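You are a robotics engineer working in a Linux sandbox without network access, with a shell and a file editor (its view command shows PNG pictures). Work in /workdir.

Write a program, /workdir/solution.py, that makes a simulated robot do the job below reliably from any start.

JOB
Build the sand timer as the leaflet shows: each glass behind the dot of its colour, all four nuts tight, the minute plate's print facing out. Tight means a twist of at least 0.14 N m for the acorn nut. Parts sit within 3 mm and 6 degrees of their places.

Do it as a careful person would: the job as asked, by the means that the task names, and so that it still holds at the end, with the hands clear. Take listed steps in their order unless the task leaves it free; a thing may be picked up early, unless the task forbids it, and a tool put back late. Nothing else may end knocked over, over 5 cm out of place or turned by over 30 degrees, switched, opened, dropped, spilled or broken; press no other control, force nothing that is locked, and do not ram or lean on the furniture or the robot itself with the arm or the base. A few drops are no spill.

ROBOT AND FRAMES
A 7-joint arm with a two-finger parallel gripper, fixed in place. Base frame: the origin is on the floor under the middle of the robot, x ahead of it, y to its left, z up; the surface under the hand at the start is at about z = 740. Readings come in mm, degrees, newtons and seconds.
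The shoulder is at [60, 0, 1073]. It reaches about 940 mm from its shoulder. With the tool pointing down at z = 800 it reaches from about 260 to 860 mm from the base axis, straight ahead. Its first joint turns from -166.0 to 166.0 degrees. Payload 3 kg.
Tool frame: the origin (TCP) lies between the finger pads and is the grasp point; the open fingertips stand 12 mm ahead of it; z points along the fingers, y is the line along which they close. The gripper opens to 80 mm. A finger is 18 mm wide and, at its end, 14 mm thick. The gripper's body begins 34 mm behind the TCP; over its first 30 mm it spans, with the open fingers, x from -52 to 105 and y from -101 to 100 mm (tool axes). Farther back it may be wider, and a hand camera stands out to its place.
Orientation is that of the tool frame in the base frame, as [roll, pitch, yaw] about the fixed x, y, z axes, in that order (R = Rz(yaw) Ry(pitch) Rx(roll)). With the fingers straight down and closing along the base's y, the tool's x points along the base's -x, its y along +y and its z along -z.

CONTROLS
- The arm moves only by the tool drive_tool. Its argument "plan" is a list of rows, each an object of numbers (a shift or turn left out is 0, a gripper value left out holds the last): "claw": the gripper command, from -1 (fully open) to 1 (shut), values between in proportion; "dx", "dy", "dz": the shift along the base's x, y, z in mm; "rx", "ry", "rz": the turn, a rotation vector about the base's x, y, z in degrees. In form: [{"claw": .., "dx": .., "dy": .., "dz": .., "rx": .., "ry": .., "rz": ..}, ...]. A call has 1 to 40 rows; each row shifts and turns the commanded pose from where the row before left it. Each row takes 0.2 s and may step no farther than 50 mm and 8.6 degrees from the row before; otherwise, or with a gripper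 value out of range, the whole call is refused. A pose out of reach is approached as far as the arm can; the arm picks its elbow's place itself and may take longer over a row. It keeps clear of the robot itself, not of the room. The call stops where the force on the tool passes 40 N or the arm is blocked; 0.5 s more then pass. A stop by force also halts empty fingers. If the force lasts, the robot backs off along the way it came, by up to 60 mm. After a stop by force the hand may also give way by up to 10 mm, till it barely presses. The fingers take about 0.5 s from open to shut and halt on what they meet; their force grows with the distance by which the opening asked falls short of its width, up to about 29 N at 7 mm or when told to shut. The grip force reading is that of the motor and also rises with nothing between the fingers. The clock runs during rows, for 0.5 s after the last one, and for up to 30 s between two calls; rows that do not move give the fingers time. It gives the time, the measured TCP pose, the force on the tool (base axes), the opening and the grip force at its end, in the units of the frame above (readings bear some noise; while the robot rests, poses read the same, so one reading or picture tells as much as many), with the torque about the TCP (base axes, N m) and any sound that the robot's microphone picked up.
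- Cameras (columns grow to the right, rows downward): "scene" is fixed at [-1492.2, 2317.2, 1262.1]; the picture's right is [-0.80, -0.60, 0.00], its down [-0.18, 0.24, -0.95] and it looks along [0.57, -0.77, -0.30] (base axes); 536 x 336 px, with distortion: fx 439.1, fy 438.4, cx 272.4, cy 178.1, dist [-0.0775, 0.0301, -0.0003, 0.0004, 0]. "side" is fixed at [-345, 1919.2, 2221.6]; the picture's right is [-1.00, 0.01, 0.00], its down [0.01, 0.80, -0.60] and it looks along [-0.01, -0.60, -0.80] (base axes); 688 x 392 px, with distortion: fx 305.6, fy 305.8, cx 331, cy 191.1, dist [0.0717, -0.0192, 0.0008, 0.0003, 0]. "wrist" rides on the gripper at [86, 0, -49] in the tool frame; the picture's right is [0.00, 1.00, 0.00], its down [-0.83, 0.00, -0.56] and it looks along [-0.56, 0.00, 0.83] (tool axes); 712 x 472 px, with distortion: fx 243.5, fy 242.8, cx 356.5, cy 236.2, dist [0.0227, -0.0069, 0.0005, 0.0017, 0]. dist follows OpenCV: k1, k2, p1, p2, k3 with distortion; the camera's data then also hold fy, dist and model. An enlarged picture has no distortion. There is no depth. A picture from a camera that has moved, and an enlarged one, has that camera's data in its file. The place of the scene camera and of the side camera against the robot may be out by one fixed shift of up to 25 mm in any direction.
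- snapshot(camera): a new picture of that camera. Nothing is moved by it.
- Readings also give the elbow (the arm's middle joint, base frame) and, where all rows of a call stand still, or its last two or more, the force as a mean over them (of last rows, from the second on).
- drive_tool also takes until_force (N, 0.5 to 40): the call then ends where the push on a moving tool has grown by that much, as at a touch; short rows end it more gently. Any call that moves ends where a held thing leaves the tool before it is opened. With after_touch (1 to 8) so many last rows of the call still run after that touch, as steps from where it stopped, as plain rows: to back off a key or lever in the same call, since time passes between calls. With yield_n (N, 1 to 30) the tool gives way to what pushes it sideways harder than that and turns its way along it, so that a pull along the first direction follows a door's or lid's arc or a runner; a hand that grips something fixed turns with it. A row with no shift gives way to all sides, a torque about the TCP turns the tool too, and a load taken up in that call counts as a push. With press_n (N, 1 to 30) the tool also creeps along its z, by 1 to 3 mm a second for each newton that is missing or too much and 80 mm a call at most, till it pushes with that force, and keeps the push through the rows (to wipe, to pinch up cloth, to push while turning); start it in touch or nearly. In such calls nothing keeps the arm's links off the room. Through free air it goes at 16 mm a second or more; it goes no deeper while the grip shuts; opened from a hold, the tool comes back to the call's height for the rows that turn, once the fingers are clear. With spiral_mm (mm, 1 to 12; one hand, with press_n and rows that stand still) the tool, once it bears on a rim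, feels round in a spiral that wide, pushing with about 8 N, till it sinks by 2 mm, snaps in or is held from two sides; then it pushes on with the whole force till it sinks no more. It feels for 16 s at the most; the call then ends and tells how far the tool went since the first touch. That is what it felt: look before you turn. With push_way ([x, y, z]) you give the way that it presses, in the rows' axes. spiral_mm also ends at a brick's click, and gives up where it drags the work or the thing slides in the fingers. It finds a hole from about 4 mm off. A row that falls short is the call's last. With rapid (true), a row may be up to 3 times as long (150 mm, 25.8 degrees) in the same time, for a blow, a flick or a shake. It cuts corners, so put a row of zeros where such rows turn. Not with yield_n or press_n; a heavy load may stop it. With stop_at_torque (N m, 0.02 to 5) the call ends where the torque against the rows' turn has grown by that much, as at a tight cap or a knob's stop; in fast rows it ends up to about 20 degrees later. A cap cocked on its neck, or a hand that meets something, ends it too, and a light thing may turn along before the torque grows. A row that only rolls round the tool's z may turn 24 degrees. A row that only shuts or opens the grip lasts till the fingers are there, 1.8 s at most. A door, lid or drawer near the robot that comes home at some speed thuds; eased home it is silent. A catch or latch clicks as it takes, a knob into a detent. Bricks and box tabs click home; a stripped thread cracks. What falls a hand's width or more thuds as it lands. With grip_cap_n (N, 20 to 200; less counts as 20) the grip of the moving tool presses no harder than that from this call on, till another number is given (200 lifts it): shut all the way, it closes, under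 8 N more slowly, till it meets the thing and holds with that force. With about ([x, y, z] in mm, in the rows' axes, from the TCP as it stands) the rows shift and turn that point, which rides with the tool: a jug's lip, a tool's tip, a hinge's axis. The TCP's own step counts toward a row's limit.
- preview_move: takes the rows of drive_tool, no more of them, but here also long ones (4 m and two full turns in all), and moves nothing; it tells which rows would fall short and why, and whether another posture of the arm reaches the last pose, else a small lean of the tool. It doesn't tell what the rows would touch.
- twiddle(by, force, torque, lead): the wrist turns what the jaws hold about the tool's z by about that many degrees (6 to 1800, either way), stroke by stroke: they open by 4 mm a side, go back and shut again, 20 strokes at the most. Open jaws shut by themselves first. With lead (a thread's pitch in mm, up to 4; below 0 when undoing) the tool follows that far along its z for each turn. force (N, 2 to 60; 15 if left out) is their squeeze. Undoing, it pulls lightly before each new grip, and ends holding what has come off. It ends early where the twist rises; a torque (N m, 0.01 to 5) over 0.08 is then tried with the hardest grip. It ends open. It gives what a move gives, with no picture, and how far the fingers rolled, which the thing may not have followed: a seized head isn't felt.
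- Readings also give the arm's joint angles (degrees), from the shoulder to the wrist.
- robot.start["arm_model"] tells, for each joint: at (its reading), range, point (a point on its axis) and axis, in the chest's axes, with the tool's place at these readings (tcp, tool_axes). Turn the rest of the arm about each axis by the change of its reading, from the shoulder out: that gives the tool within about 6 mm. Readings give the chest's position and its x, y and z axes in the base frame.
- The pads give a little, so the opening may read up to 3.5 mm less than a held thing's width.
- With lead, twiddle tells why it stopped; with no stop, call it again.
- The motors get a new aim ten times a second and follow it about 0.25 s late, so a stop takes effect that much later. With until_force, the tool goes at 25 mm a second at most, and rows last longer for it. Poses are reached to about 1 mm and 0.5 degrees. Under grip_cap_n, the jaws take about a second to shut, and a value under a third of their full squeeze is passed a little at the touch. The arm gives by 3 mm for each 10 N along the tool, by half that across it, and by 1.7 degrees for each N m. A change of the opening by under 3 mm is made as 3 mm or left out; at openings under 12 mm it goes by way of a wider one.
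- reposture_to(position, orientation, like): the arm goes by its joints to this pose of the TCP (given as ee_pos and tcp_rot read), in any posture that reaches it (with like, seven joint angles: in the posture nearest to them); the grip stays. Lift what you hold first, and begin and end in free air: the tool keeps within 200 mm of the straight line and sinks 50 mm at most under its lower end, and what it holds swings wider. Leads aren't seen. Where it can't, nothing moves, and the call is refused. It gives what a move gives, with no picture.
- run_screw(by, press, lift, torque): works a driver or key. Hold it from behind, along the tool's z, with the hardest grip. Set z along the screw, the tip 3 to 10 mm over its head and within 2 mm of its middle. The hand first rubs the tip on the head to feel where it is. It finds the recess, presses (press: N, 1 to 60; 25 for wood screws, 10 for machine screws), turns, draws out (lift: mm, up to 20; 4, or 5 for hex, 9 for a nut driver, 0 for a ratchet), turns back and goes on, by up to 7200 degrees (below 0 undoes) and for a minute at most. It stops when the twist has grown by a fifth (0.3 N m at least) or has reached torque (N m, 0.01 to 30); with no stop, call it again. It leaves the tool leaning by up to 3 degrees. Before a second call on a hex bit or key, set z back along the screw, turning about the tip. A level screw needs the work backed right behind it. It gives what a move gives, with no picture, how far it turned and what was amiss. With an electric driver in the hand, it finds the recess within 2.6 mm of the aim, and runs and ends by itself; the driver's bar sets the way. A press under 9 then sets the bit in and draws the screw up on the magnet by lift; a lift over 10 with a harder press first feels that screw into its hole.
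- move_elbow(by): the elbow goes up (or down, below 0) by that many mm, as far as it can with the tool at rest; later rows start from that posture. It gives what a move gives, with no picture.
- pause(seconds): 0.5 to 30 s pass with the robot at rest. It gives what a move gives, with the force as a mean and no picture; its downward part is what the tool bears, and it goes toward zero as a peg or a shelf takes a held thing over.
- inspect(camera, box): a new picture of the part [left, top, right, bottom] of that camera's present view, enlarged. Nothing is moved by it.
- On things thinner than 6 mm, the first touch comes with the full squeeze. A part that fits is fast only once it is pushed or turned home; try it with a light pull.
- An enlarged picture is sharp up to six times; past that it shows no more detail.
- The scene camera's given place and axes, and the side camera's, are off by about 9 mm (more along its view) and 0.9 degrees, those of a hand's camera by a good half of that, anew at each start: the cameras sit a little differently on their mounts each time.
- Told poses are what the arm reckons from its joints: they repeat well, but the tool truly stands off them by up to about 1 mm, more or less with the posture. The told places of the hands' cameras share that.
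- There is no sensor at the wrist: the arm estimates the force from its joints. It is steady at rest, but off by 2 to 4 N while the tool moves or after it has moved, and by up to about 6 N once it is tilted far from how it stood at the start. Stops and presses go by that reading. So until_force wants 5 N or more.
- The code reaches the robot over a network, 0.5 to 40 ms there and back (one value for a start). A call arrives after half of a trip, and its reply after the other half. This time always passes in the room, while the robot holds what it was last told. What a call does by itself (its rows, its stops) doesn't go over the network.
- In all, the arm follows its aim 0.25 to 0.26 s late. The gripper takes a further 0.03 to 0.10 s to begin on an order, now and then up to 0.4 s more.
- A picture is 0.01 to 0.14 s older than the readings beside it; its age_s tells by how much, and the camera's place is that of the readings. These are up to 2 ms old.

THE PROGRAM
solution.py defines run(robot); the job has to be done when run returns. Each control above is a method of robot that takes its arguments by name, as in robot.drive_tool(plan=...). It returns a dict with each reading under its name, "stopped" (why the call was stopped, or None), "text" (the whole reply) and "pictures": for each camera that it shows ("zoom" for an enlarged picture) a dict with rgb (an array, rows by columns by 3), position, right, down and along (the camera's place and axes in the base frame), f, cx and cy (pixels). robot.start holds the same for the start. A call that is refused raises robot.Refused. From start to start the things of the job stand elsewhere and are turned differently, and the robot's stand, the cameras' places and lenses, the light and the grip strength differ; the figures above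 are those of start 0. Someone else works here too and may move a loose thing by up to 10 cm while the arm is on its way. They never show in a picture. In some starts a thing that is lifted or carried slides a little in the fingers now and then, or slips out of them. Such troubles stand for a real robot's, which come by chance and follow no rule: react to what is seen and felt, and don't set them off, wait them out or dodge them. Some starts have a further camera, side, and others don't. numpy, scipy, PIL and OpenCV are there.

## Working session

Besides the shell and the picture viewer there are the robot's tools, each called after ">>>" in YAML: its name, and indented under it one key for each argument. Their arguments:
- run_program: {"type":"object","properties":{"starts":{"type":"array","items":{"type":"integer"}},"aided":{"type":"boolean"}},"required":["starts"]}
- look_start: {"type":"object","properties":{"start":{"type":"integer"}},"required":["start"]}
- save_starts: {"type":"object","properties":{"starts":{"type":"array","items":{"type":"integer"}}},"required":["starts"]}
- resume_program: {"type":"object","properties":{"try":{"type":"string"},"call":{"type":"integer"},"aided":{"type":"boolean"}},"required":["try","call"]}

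Start 0 reads:
time: 0.0
ee_pos: [522.5, -92.8, 1020.3]
tcp_rot: [-180.0, 0.1, 179.9]
ft_force: [0.0, 0.0, 0.0]
moment: [0.0, 0.0, 0.0]
finger_gap: 80.0
grasp_force: 0.1
joint angles: [12.8, -10.2, -23.8, 137.2, -5.2, 52.2, -7.4]
elbow: [84.9, -28.1, 1397.1]
chest position: [0.1, -0.0, 1073.1]
chest axes: [[1.0, 0.0, 0.0], [0.0, 1.0, 0.0], [0.0, 0.0, 1.0]]
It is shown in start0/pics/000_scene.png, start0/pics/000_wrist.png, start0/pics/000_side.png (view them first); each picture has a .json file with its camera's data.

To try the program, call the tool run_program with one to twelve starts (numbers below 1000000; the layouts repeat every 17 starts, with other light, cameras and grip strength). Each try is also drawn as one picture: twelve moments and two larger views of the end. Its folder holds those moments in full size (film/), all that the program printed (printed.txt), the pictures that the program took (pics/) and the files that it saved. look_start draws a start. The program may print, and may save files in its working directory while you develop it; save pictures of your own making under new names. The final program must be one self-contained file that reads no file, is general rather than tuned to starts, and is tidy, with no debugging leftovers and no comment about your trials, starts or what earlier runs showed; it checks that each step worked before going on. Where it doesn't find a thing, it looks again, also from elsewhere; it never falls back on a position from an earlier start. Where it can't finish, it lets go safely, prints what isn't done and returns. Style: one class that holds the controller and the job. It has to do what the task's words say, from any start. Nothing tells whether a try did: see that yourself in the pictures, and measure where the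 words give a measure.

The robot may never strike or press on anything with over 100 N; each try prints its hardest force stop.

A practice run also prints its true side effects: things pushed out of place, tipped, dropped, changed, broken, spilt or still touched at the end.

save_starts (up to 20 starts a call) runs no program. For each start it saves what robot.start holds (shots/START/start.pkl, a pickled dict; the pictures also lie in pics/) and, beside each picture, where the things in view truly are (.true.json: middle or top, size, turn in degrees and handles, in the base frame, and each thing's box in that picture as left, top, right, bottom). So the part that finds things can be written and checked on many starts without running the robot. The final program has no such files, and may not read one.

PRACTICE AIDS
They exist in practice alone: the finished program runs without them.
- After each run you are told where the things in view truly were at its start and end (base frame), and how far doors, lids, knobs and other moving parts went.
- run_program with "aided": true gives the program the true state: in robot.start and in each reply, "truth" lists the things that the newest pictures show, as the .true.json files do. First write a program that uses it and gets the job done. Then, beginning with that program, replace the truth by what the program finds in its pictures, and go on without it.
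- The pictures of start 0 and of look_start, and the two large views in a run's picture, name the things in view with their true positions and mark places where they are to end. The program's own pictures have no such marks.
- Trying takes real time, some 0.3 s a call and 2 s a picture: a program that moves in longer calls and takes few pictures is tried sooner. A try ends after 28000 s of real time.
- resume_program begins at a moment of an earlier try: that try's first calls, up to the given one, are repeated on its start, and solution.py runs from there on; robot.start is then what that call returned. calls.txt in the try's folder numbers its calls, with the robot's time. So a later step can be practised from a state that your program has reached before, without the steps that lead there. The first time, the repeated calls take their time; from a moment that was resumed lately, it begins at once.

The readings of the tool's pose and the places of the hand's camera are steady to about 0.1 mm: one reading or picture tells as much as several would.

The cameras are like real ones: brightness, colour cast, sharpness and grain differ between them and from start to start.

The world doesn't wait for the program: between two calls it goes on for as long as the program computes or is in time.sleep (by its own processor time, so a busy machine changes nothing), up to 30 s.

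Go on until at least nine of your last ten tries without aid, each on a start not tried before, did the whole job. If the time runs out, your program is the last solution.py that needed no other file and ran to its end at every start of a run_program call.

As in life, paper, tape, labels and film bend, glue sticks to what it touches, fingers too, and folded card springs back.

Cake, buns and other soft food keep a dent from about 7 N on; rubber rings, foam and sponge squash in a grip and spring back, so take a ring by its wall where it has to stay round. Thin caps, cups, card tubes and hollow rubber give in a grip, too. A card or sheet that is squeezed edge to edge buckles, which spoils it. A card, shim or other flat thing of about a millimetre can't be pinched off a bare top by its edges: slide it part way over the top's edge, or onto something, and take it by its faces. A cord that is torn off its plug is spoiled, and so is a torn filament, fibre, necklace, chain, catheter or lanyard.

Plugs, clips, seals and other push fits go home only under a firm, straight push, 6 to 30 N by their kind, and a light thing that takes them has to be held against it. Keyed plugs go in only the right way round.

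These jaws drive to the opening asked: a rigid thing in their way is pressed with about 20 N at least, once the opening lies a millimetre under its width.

```bash
cd /workdir; ls -laR . | head -50; cat start0/pics/*.json
```

```text
.:
total 16
drwxr-xr-x  4 agent agent 4096 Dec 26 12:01 .
drwxr-xr-x 22 root  root  4096 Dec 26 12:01 ..
drwxr-xr-x  2 agent agent 4096 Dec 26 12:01 pics
drwxr-xr-x  3 agent agent 4096 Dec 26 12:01 start0

./pics:
total 8
drwxr-xr-x 2 agent agent 4096 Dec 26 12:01 .
drwxr-xr-x 4 agent agent 4096 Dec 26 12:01 ..

./start0:
total 12
drwxr-xr-x 3 agent agent 4096 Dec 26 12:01 .
drwxr-xr-x 4 agent agent 4096 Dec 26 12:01 ..
drwxr-xr-x 2 agent agent 4096 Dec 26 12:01 pics

./start0/pics:
total 1092
drwxr-xr-x 2 agent agent   4096 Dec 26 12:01 .
drwxr-xr-x 3 agent agent   4096 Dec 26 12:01 ..
-rw-r--r-- 1 agent agent    279 Jan  1  1970 000_scene.json
-rw-r--r-- 1 agent agent 242866 Jan  1  1970 000_scene.png
-rw-r--r-- 1 agent agent    274 Jan  1  1970 000_side.json
-rw-r--r-- 1 agent agent 419925 Jan  1  1970 000_side.png
-rw-r--r-- 1 agent agent    272 Jan  1  1970 000_wrist.json
-rw-r--r-- 1 agent agent 426007 Jan  1  1970 000_wrist.png
{"position": [-1492.2, 2317.2, 1262.1], "right": [-0.8034, -0.5954, 0.0], "down": [-0.1803, 0.2432, -0.9531], "along": [0.5675, -0.7657, -0.3027], "f": 439.1, "cx": 272.4, "cy": 178.1, "fy": 438.4, "dist": [-0.0775, 0.0301, -0.0003, 0.0004, 0], "model": "radial", "age_s": 0.029}{"position": [-345.0, 1919.2, 2221.6], "right": [-0.9999, 0.0112, 0.0], "down": [0.009, 0.8021, -0.5971], "along": [-0.0067, -0.597, -0.8022], "f": 305.6, "cx": 331.0, "cy": 191.1, "fy": 305.8, "dist": [0.0717, -0.0192, 0.0008, 0.0003, 0], "model": "radial", "age_s": 0.047}{"position": [436.8, -92.8, 1069.2], "right": [0.0013, 1.0, 0.0007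], "down": [0.8267, -0.0014, 0.5627], "along": [0.5627, -0.0002, -0.8267], "f": 243.5, "cx": 356.5, "cy": 236.2, "fy": 242.8, "dist": [0.0227, -0.0069, 0.0005, 0.0017, 0], "model": "radial", "age_s": 0.042}
```

View /workdir/start0/pics/000_scene.png

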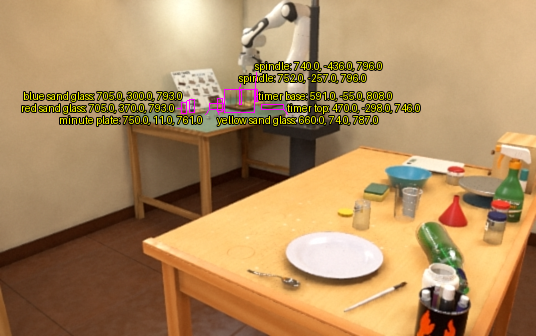

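View /workdir/start0/pics/000_wrist.png

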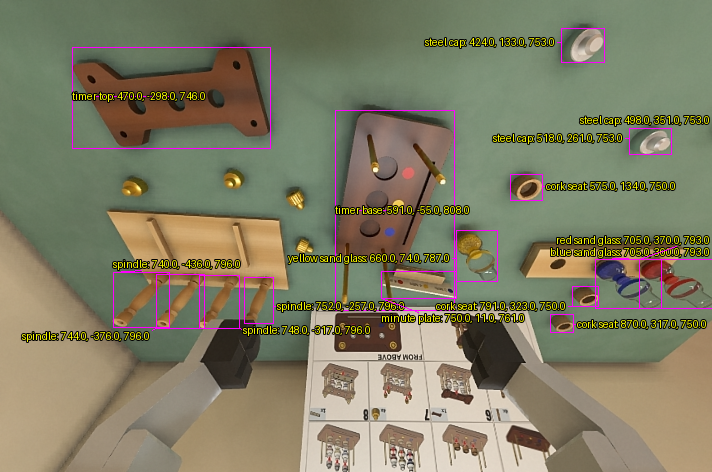

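View /workdir/start0/pics/000_side.png

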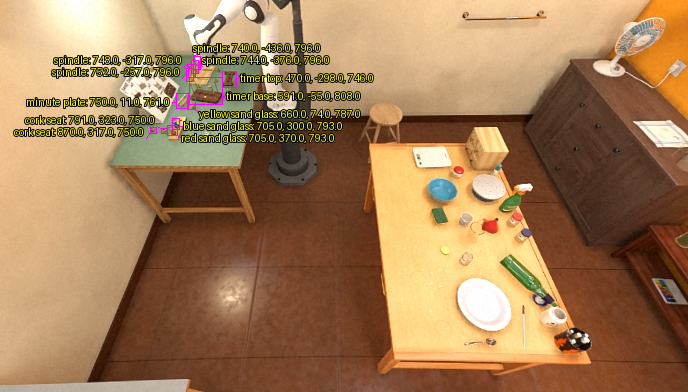

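>>> save_starts:
  starts: [0,1,2,3,4,5,6,7,8,9,10,11,12,13,14,15,16]

```text
shots/0: start.pkl, pics/000_scene.true.json, pics/000_wrist.true.json, pics/000_side.true.json
shots/1: start.pkl, pics/000_scene.true.json, pics/000_wrist.true.json, pics/000_side.true.json
shots/2: start.pkl, pics/000_scene.true.json, pics/000_wrist.true.json, pics/000_side.true.json
shots/3: start.pkl, pics/000_scene.true.json, pics/000_wrist.true.json, pics/000_side.true.json
shots/4: start.pkl, pics/000_scene.true.json, pics/000_wrist.true.json, pics/000_side.true.json
shots/5: start.pkl, pics/000_scene.true.json, pics/000_wrist.true.json, pics/000_side.true.json
shots/6: start.pkl, pics/000_scene.true.json, pics/000_wrist.true.json, pics/000_side.true.json
shots/7: start.pkl, pics/000_scene.true.json, pics/000_wrist.true.json, pics/000_side.true.json
shots/8: start.pkl, pics/000_scene.true.json, pics/000_wrist.true.json, pics/000_side.true.json
shots/9: start.pkl, pics/000_scene.true.json, pics/000_wrist.true.json, pics/000_side.true.json
shots/10: start.pkl, pics/000_scene.true.json, pics/000_wrist.true.json, pics/000_side.true.json
shots/11: start.pkl, pics/000_scene.true.json, pics/000_wrist.true.json, pics/000_side.true.json
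shots/12: start.pkl, pics/000_scene.true.json, pics/000_wrist.true.json, pics/000_side.true.json
shots/13: start.pkl, pics/000_scene.true.json, pics/000_wrist.true.json, pics/000_side.true.json
shots/14: start.pkl, pics/000_scene.true.json, pics/000_wrist.true.json, pics/000_side.true.json
shots/15: start.pkl, pics/000_scene.true.json, pics/000_wrist.true.json, pics/000_side.true.json
shots/16: start.pkl, pics/000_scene.true.json, pics/000_wrist.true.json, pics/000_side.true.json
```

```bash
cd /workdir; ls -R shots | head -40; ls pics | head; nproc; free -g; python3 -V; pip list 2>/dev/null
```

```text
shots:
0
1
10
11
12
13
14
15
16
2
3
4
5
6
7
8
9

shots/0:
pics
start.pkl

shots/0/pics:
000_scene.json
000_scene.png
000_scene.true.json
000_side.json
000_side.png
000_side.true.json
000_wrist.json
000_wrist.png
000_wrist.true.json

shots/1:
pics
start.pkl

shots/1/pics:
000_scene.json
2
               total        used        free      shared  buff/cache   available
Mem:               3           0           3           0           0           3
Swap:              0           0           0
Python 3.13.15
```

```bash
cd /workdir; cat shots/0/pics/000_wrist.true.json; echo; cat shots/0/pics/000_side.true.json; echo; python3 -c "
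import pickle,numpy,scipy,cv2,PIL
print(numpy.__version__,scipy.__version__,cv2.__version__,PIL.__version__)
d=pickle.load(open('shots/0/start.pkl','rb'))
for k,v in d.items():
    if k=='pictures':
        for c,p in v.items(): print(c,{a:(b if a!='rgb' else b.shape) for a,b in p.items()})
    else: print(k,repr(v))
"; ls shots/*/pics | grep -c side.png; python3 -c "import matplotlib"; python3 -c "import torch"; python3 -c "import sklearn"; which gcc g++
```

```text
{"time_s": 0.0, "things": [{"name": "timer base", "centre": [591.0, -55.0, 808.0], "size": [210.0, 116.0, 137.0], "yaw": 169.0, "tilt": 0, "foot_top_z": [740.0, 877.0], "box": [335, 110, 454, 310]}, {"name": "cork seat", "centre": [575.0, 134.0, 750.0], "size": [30.0, 30.0, 20.0], "yaw": 59.0, "tilt": 0, "foot_top_z": [740.0, 760.0], "box": [510, 174, 542, 200]}, {"name": "blue sand glass", "centre": [705.0, 300.0, 793.0], "size": [34.0, 34.0, 95.0], "yaw": 90.0, "tilt": 0, "foot_top_z": [746.0, 841.0], "box": [595, 259, 661, 308]}, {"name": "steel cap", "centre": [424.0, 133.0, 753.0], "size": [27.0, 27.0, 27.0], "yaw": -48.0, "tilt": 0, "foot_top_z": [740.0, 767.0], "box": [561, 28, 604, 62]}, {"name": "cork seat", "centre": [870.0, 317.0, 750.0], "size": [30.0, 30.0, 20.0], "yaw": 102.0, "tilt": 0, "foot_top_z": [740.0, 760.0], "box": [550, 314, 573, 332]}, {"name": "yellow sand glass", "centre": [660.0, 74.0, 787.0], "size": [34.0, 34.0, 95.0], "yaw": 147.0, "tilt": 0, "foot_top_z": [740.0, 835.0], "box": [456, 230, 497, 281]}, {"name": "steel cap", "centre": [518.0, 261.0, 753.0], "size": [27.0, 27.0, 27.0], "yaw": -25.0, "tilt": 0, "foot_top_z": [740.0, 767.0], "box": [629, 128, 671, 154]}, {"name": "cork seat", "centre": [791.0, 323.0, 750.0], "size": [30.0, 30.0, 20.0], "yaw": 147.0, "tilt": 0, "foot_top_z":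 [740.0, 760.0], "box": [572, 286, 598, 306]}, {"name": "red sand glass", "centre": [705.0, 370.0, 793.0], "size": [34.0, 34.0, 95.0], "yaw": 90.0, "tilt": 0, "foot_top_z": [746.0, 841.0], "box": [639, 259, 714, 308]}, {"name": "steel cap", "centre": [498.0, 351.0, 753.0], "size": [27.0, 27.0, 27.0], "yaw": -31.0, "tilt": 0, "foot_top_z": [740.0, 767.0], "box": [713, 115, 725, 137]}, {"name": "spindle", "centre": [752.0, -257.0, 796.0], "size": [18.0, 17.0, 96.0], "yaw": 86.0, "tilt": 0, "foot_top_z": [748.0, 844.0], "box": [244, 277, 273, 323]}, {"name": "spindle", "centre": [748.0, -317.0, 796.0], "size": [18.0, 17.0, 96.0], "yaw": 86.0, "tilt": 0, "foot_top_z": [748.0, 844.0], "box": [199, 275, 239, 328]}, {"name": "spindle", "centre": [744.0, -376.0, 796.0], "size": [18.0, 17.0, 96.0], "yaw": 86.0, "tilt": 0, "foot_top_z": [748.0, 844.0], "box": [156, 274, 204, 328]}, {"name": "spindle", "centre": [740.0, -436.0, 796.0], "size": [18.0, 17.0, 96.0], "yaw": 86.0, "tilt": 0, "foot_top_z": [748.0, 844.0], "box": [113, 272, 169, 327]}, {"name": "timer top", "centre": [470.0, -298.0, 746.0], "size": [188.0, 84.0, 12.0], "yaw": 94.0, "tilt": 0, "foot_top_z": [740.0, 752.0], "box": [72, 47, 270, 148]}, {"name": "minute plate", "centre": [750.0, 11.0, 761.0], "size": [130.0, 3.0, 32.0], "yaw": -104.0, "tilt": 0, "foot_top_z": [745.0, 777.0], "box": [381, 271, 456, 298]}]}
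{"time_s": 0.0, "things": [{"name": "timer base", "centre": [591.0, -55.0, 808.0], "size": [210.0, 116.0, 137.0], "yaw": 169.0, "tilt": 0, "foot_top_z": [740.0, 877.0], "box": [189, 77, 222, 104]}, {"name": "cork seat", "centre": [575.0, 134.0, 750.0], "size": [30.0, 30.0, 20.0], "yaw": 59.0, "tilt": 0, "foot_top_z": [740.0, 760.0]}, {"name": "blue sand glass", "centre": [705.0, 300.0, 793.0], "size": [34.0, 34.0, 95.0], "yaw": 90.0, "tilt": 0, "foot_top_z": [746.0, 841.0], "box": [172, 118, 179, 129]}, {"name": "steel cap", "centre": [424.0, 133.0, 753.0], "size": [27.0, 27.0, 27.0], "yaw": -48.0, "tilt": 0, "foot_top_z": [740.0, 767.0]}, {"name": "cork seat", "centre": [870.0, 317.0, 750.0], "size": [30.0, 30.0, 20.0], "yaw": 102.0, "tilt": 0, "foot_top_z": [740.0, 760.0], "box": [150, 127, 156, 133]}, {"name": "yellow sand glass", "centre": [660.0, 74.0, 787.0], "size": [34.0, 34.0, 95.0], "yaw": 147.0, "tilt": 0, "foot_top_z": [740.0, 835.0], "box": [187, 97, 195, 109]}, {"name": "steel cap", "centre": [518.0, 261.0, 753.0], "size": [27.0, 27.0, 27.0], "yaw": -25.0, "tilt": 0, "foot_top_z": [740.0, 767.0]}, {"name": "cork seat", "centre": [791.0, 323.0, 750.0], "size": [30.0, 30.0, 20.0], "yaw": 147.0, "tilt": 0, "foot_top_z": [740.0, 760.0], "box": [161, 128, 167, 133]}, {"name": "red sand glass", "centre": [705.0, 370.0, 793.0], "size": [34.0, 34.0, 95.0], "yaw": 90.0, "tilt": 0, "foot_top_z": [746.0, 841.0], "box": [167, 125, 177, 135]}, {"name": "steel cap", "centre": [498.0, 351.0, 753.0], "size": [27.0, 27.0, 27.0], "yaw": -31.0, "tilt": 0, "foot_top_z": [740.0, 767.0]}, {"name": "spindle", "centre": [752.0, -257.0, 796.0], "size": [18.0, 17.0, 96.0], "yaw": 86.0, "tilt": 0, "foot_top_z": [748.0, 844.0], "box": [186, 68, 193, 81]}, {"name": "spindle", "centre":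 [748.0, -317.0, 796.0], "size": [18.0, 17.0, 96.0], "yaw": 86.0, "tilt": 0, "foot_top_z": [748.0, 844.0], "box": [188, 64, 195, 77]}, {"name": "spindle", "centre": [744.0, -376.0, 796.0], "size": [18.0, 17.0, 96.0], "yaw": 86.0, "tilt": 0, "foot_top_z": [748.0, 844.0], "box": [191, 60, 198, 73]}, {"name": "spindle", "centre": [740.0, -436.0, 796.0], "size": [18.0, 17.0, 96.0], "yaw": 86.0, "tilt": 0, "foot_top_z": [748.0, 844.0], "box": [193, 56, 200, 69]}, {"name": "timer top", "centre": [470.0, -298.0, 746.0], "size": [188.0, 84.0, 12.0], "yaw": 94.0, "tilt": 0, "foot_top_z": [740.0, 752.0], "box": [222, 71, 236, 87]}, {"name": "minute plate", "centre": [750.0, 11.0, 761.0], "size": [130.0, 3.0, 32.0], "yaw": -104.0, "tilt": 0, "foot_top_z": [745.0, 777.0], "box": [176, 93, 188, 108]}]}
2.3.5 1.16.1 4.12.0 12.3.0
stopped None
text 'time: 0.0\nee_pos: [522.5, -92.8, 1020.3]\ntcp_rot: [-180.0, 0.1, 179.9]\nft_force: [0.0, 0.0, 0.0]\nmoment: [0.0, 0.0, 0.0]\nfinger_gap: 80.0\ngrasp_force: 0.1\njoint angles: [12.8, -10.2, -23.8, 137.2, -5.2, 52.2, -7.4]\nelbow: [84.9, -28.1, 1397.1]\nchest position: [0.1, -0.0, 1073.1]\nchest axes: [[1.0, 0.0, 0.0], [0.0, 1.0, 0.0], [0.0, 0.0, 1.0]]'
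time 0.0
ee_pos [522.5, -92.8, 1020.3]
tcp_rot [-180.0, 0.1, 179.9]
ft_force [0.0, 0.0, 0.0]
moment [0.0, 0.0, 0.0]
finger_gap 80.0
grasp_force 0.1
joint angles [12.8, -10.2, -23.8, 137.2, -5.2, 52.2, -7.4]
elbow [84.9, -28.1, 1397.1]
chest position [0.1, -0.0, 1073.1]
chest axes [[1.0, 0.0, 0.0], [0.0, 1.0, 0.0], [0.0, 0.0, 1.0]]
scene {'position': array([-1492.2,  2317.2,  1262.1]), 'right': array([-0.8034, -0.5954,  0.    ]), 'down': array([-0.1803,  0.2432, -0.9531]), 'along': array([ 0.5675, -0.7657, -0.3027]), 'f': 439.1, 'cx': 272.4, 'cy': 178.1, 'fy': 438.4, 'dist': array([-0.0775,  0.0301, -0.0003,  0.0004,  0.    ]), 'model': 'radial', 'age_s': 0.029, 'rgb': (336, 536, 3)}
wrist {'position': array([ 436.8,  -92.8, 1069.2]), 'right': array([1.3e-03, 1.0e+00, 7.0e-04]), 'down': array([ 0.8267, -0.0014,  0.5627]), 'along': array([ 5.627e-01, -2.000e-04, -8.267e-01]), 'f': 243.5, 'cx': 356.5, 'cy': 236.2, 'fy': 242.8, 'dist': array([ 0.0227, -0.0069,  0.0005,  0.0017,  0.    ]), 'model': 'radial', 'age_s': 0.042, 'rgb': (472, 712, 3)}
side {'position': array([-345. , 1919.2, 2221.6]), 'right': array([-0.9999,  0.0112,  0.    ]), 'down': array([ 0.009 ,  0.8021, -0.5971]), 'along': array([-0.0067, -0.597 , -0.8022]), 'f': 305.6, 'cx': 331.0, 'cy': 191.1, 'fy': 305.8, 'dist': array([ 0.0717, -0.0192,  0.0008,  0.0003,  0.    ]), 'model': 'radial', 'age_s': 0.047, 'rgb': (392, 688, 3)}
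arm_model {'at': [12.81, -10.22, -23.75, 137.25, -5.18, 52.18, -7.38], 'range': [[-164.0, 164.0], [-99.0, 99.0], [-164.0, 164.0], [6.0, 174.0], [-164.0, 164.0], [-33.0, 179.0], [-209.0, 119.0]], 'point': [[60.0, 0.0, 0.0], [60.0, 0.0, 0.0], [5.3, -12.4, 311.0], [85.2, -28.4, 324.4], [435.1, -81.5, 154.1], [435.1, -81.5, 154.1], [522.5, -92.9, 47.2]], 'axis': [[0.0, 0.0, 1.0], [-0.2216, 0.9751, 0.0], [-0.1729, -0.0393, 0.9841], [0.1837, 0.9804, 0.0714], [0.7839, -0.1022, -0.6125], [0.1293, 0.9916, 0.0], [0.001, -0.0001, -1.0]], 'slides': [False, False, False, False, False, False, False], 'tcp': [522.6, -92.9, -52.8], 'tool_axes': [[-1.0, 0.0009, -0.001], [0.0009, 1.0, -0.0001], [0.001, -0.0001, -1.0]]}
17Traceback (most recent call last):
  File "<string>", line 1, in <module>
    import matplotlib
ModuleNotFoundError: No module named 'matplotlib'
Traceback (most recent call last):
  File "<string>", line 1, in <module>
    import torch
ModuleNotFoundError: No module named 'torch'
Traceback (most recent call last):
  File "<string>", line 1, in <module>
    import sklearn
ModuleNotFoundError: No module named 'sklearn'
which: no gcc in (/usr/local/sbin:/usr/local/bin:/usr/sbin:/usr/bin:/sbin:/bin)
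which: no g++ in (/usr/local/sbin:/usr/local/bin:/usr/sbin:/usr/bin:/sbin:/bin)
```

View /workdir/shots/0/pics/000_wrist.png

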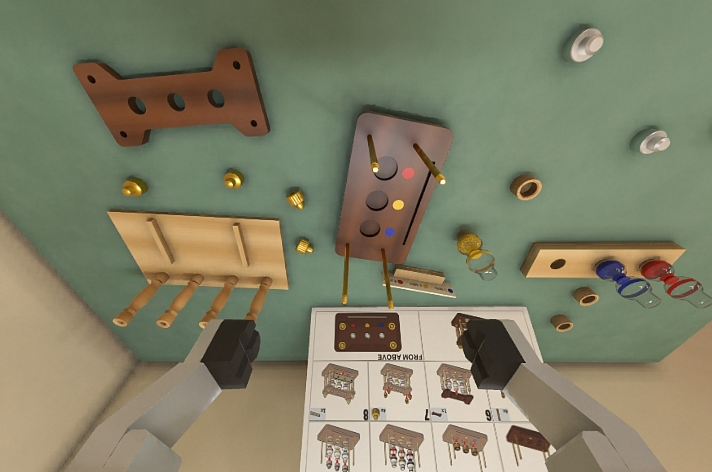

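```bash
cd /workdir; mkdir -p v; python3 -c "
import cv2,numpy as np
for k in range(5):
    ims=[]
    for s in range(4*k+1,4*k+5):
        if s>16: break
        im=cv2.imread(f'shots/{s}/pics/000_wrist.png'); print(s,im.shape)
        im=cv2.resize(im,(712,472))
        cv2.putText(im,str(s),(10,30),0,1,(0,0,255),2); ims.append(im)
    if ims: cv2.imwrite(f'v/m{k}.png',np.vstack([np.hstack(ims[:2]),np.hstack(ims[2:])]))
"
```

```text
1 (472, 712, 3)
2 (472, 712, 3)
3 (472, 712, 3)
4 (472, 712, 3)
5 (472, 712, 3)
6 (472, 712, 3)
7 (472, 712, 3)
8 (472, 712, 3)
9 (472, 712, 3)
10 (472, 712, 3)
11 (472, 712, 3)
12 (472, 712, 3)
13 (472, 712, 3)
14 (472, 712, 3)
15 (472, 712, 3)
16 (472, 712, 3)
```

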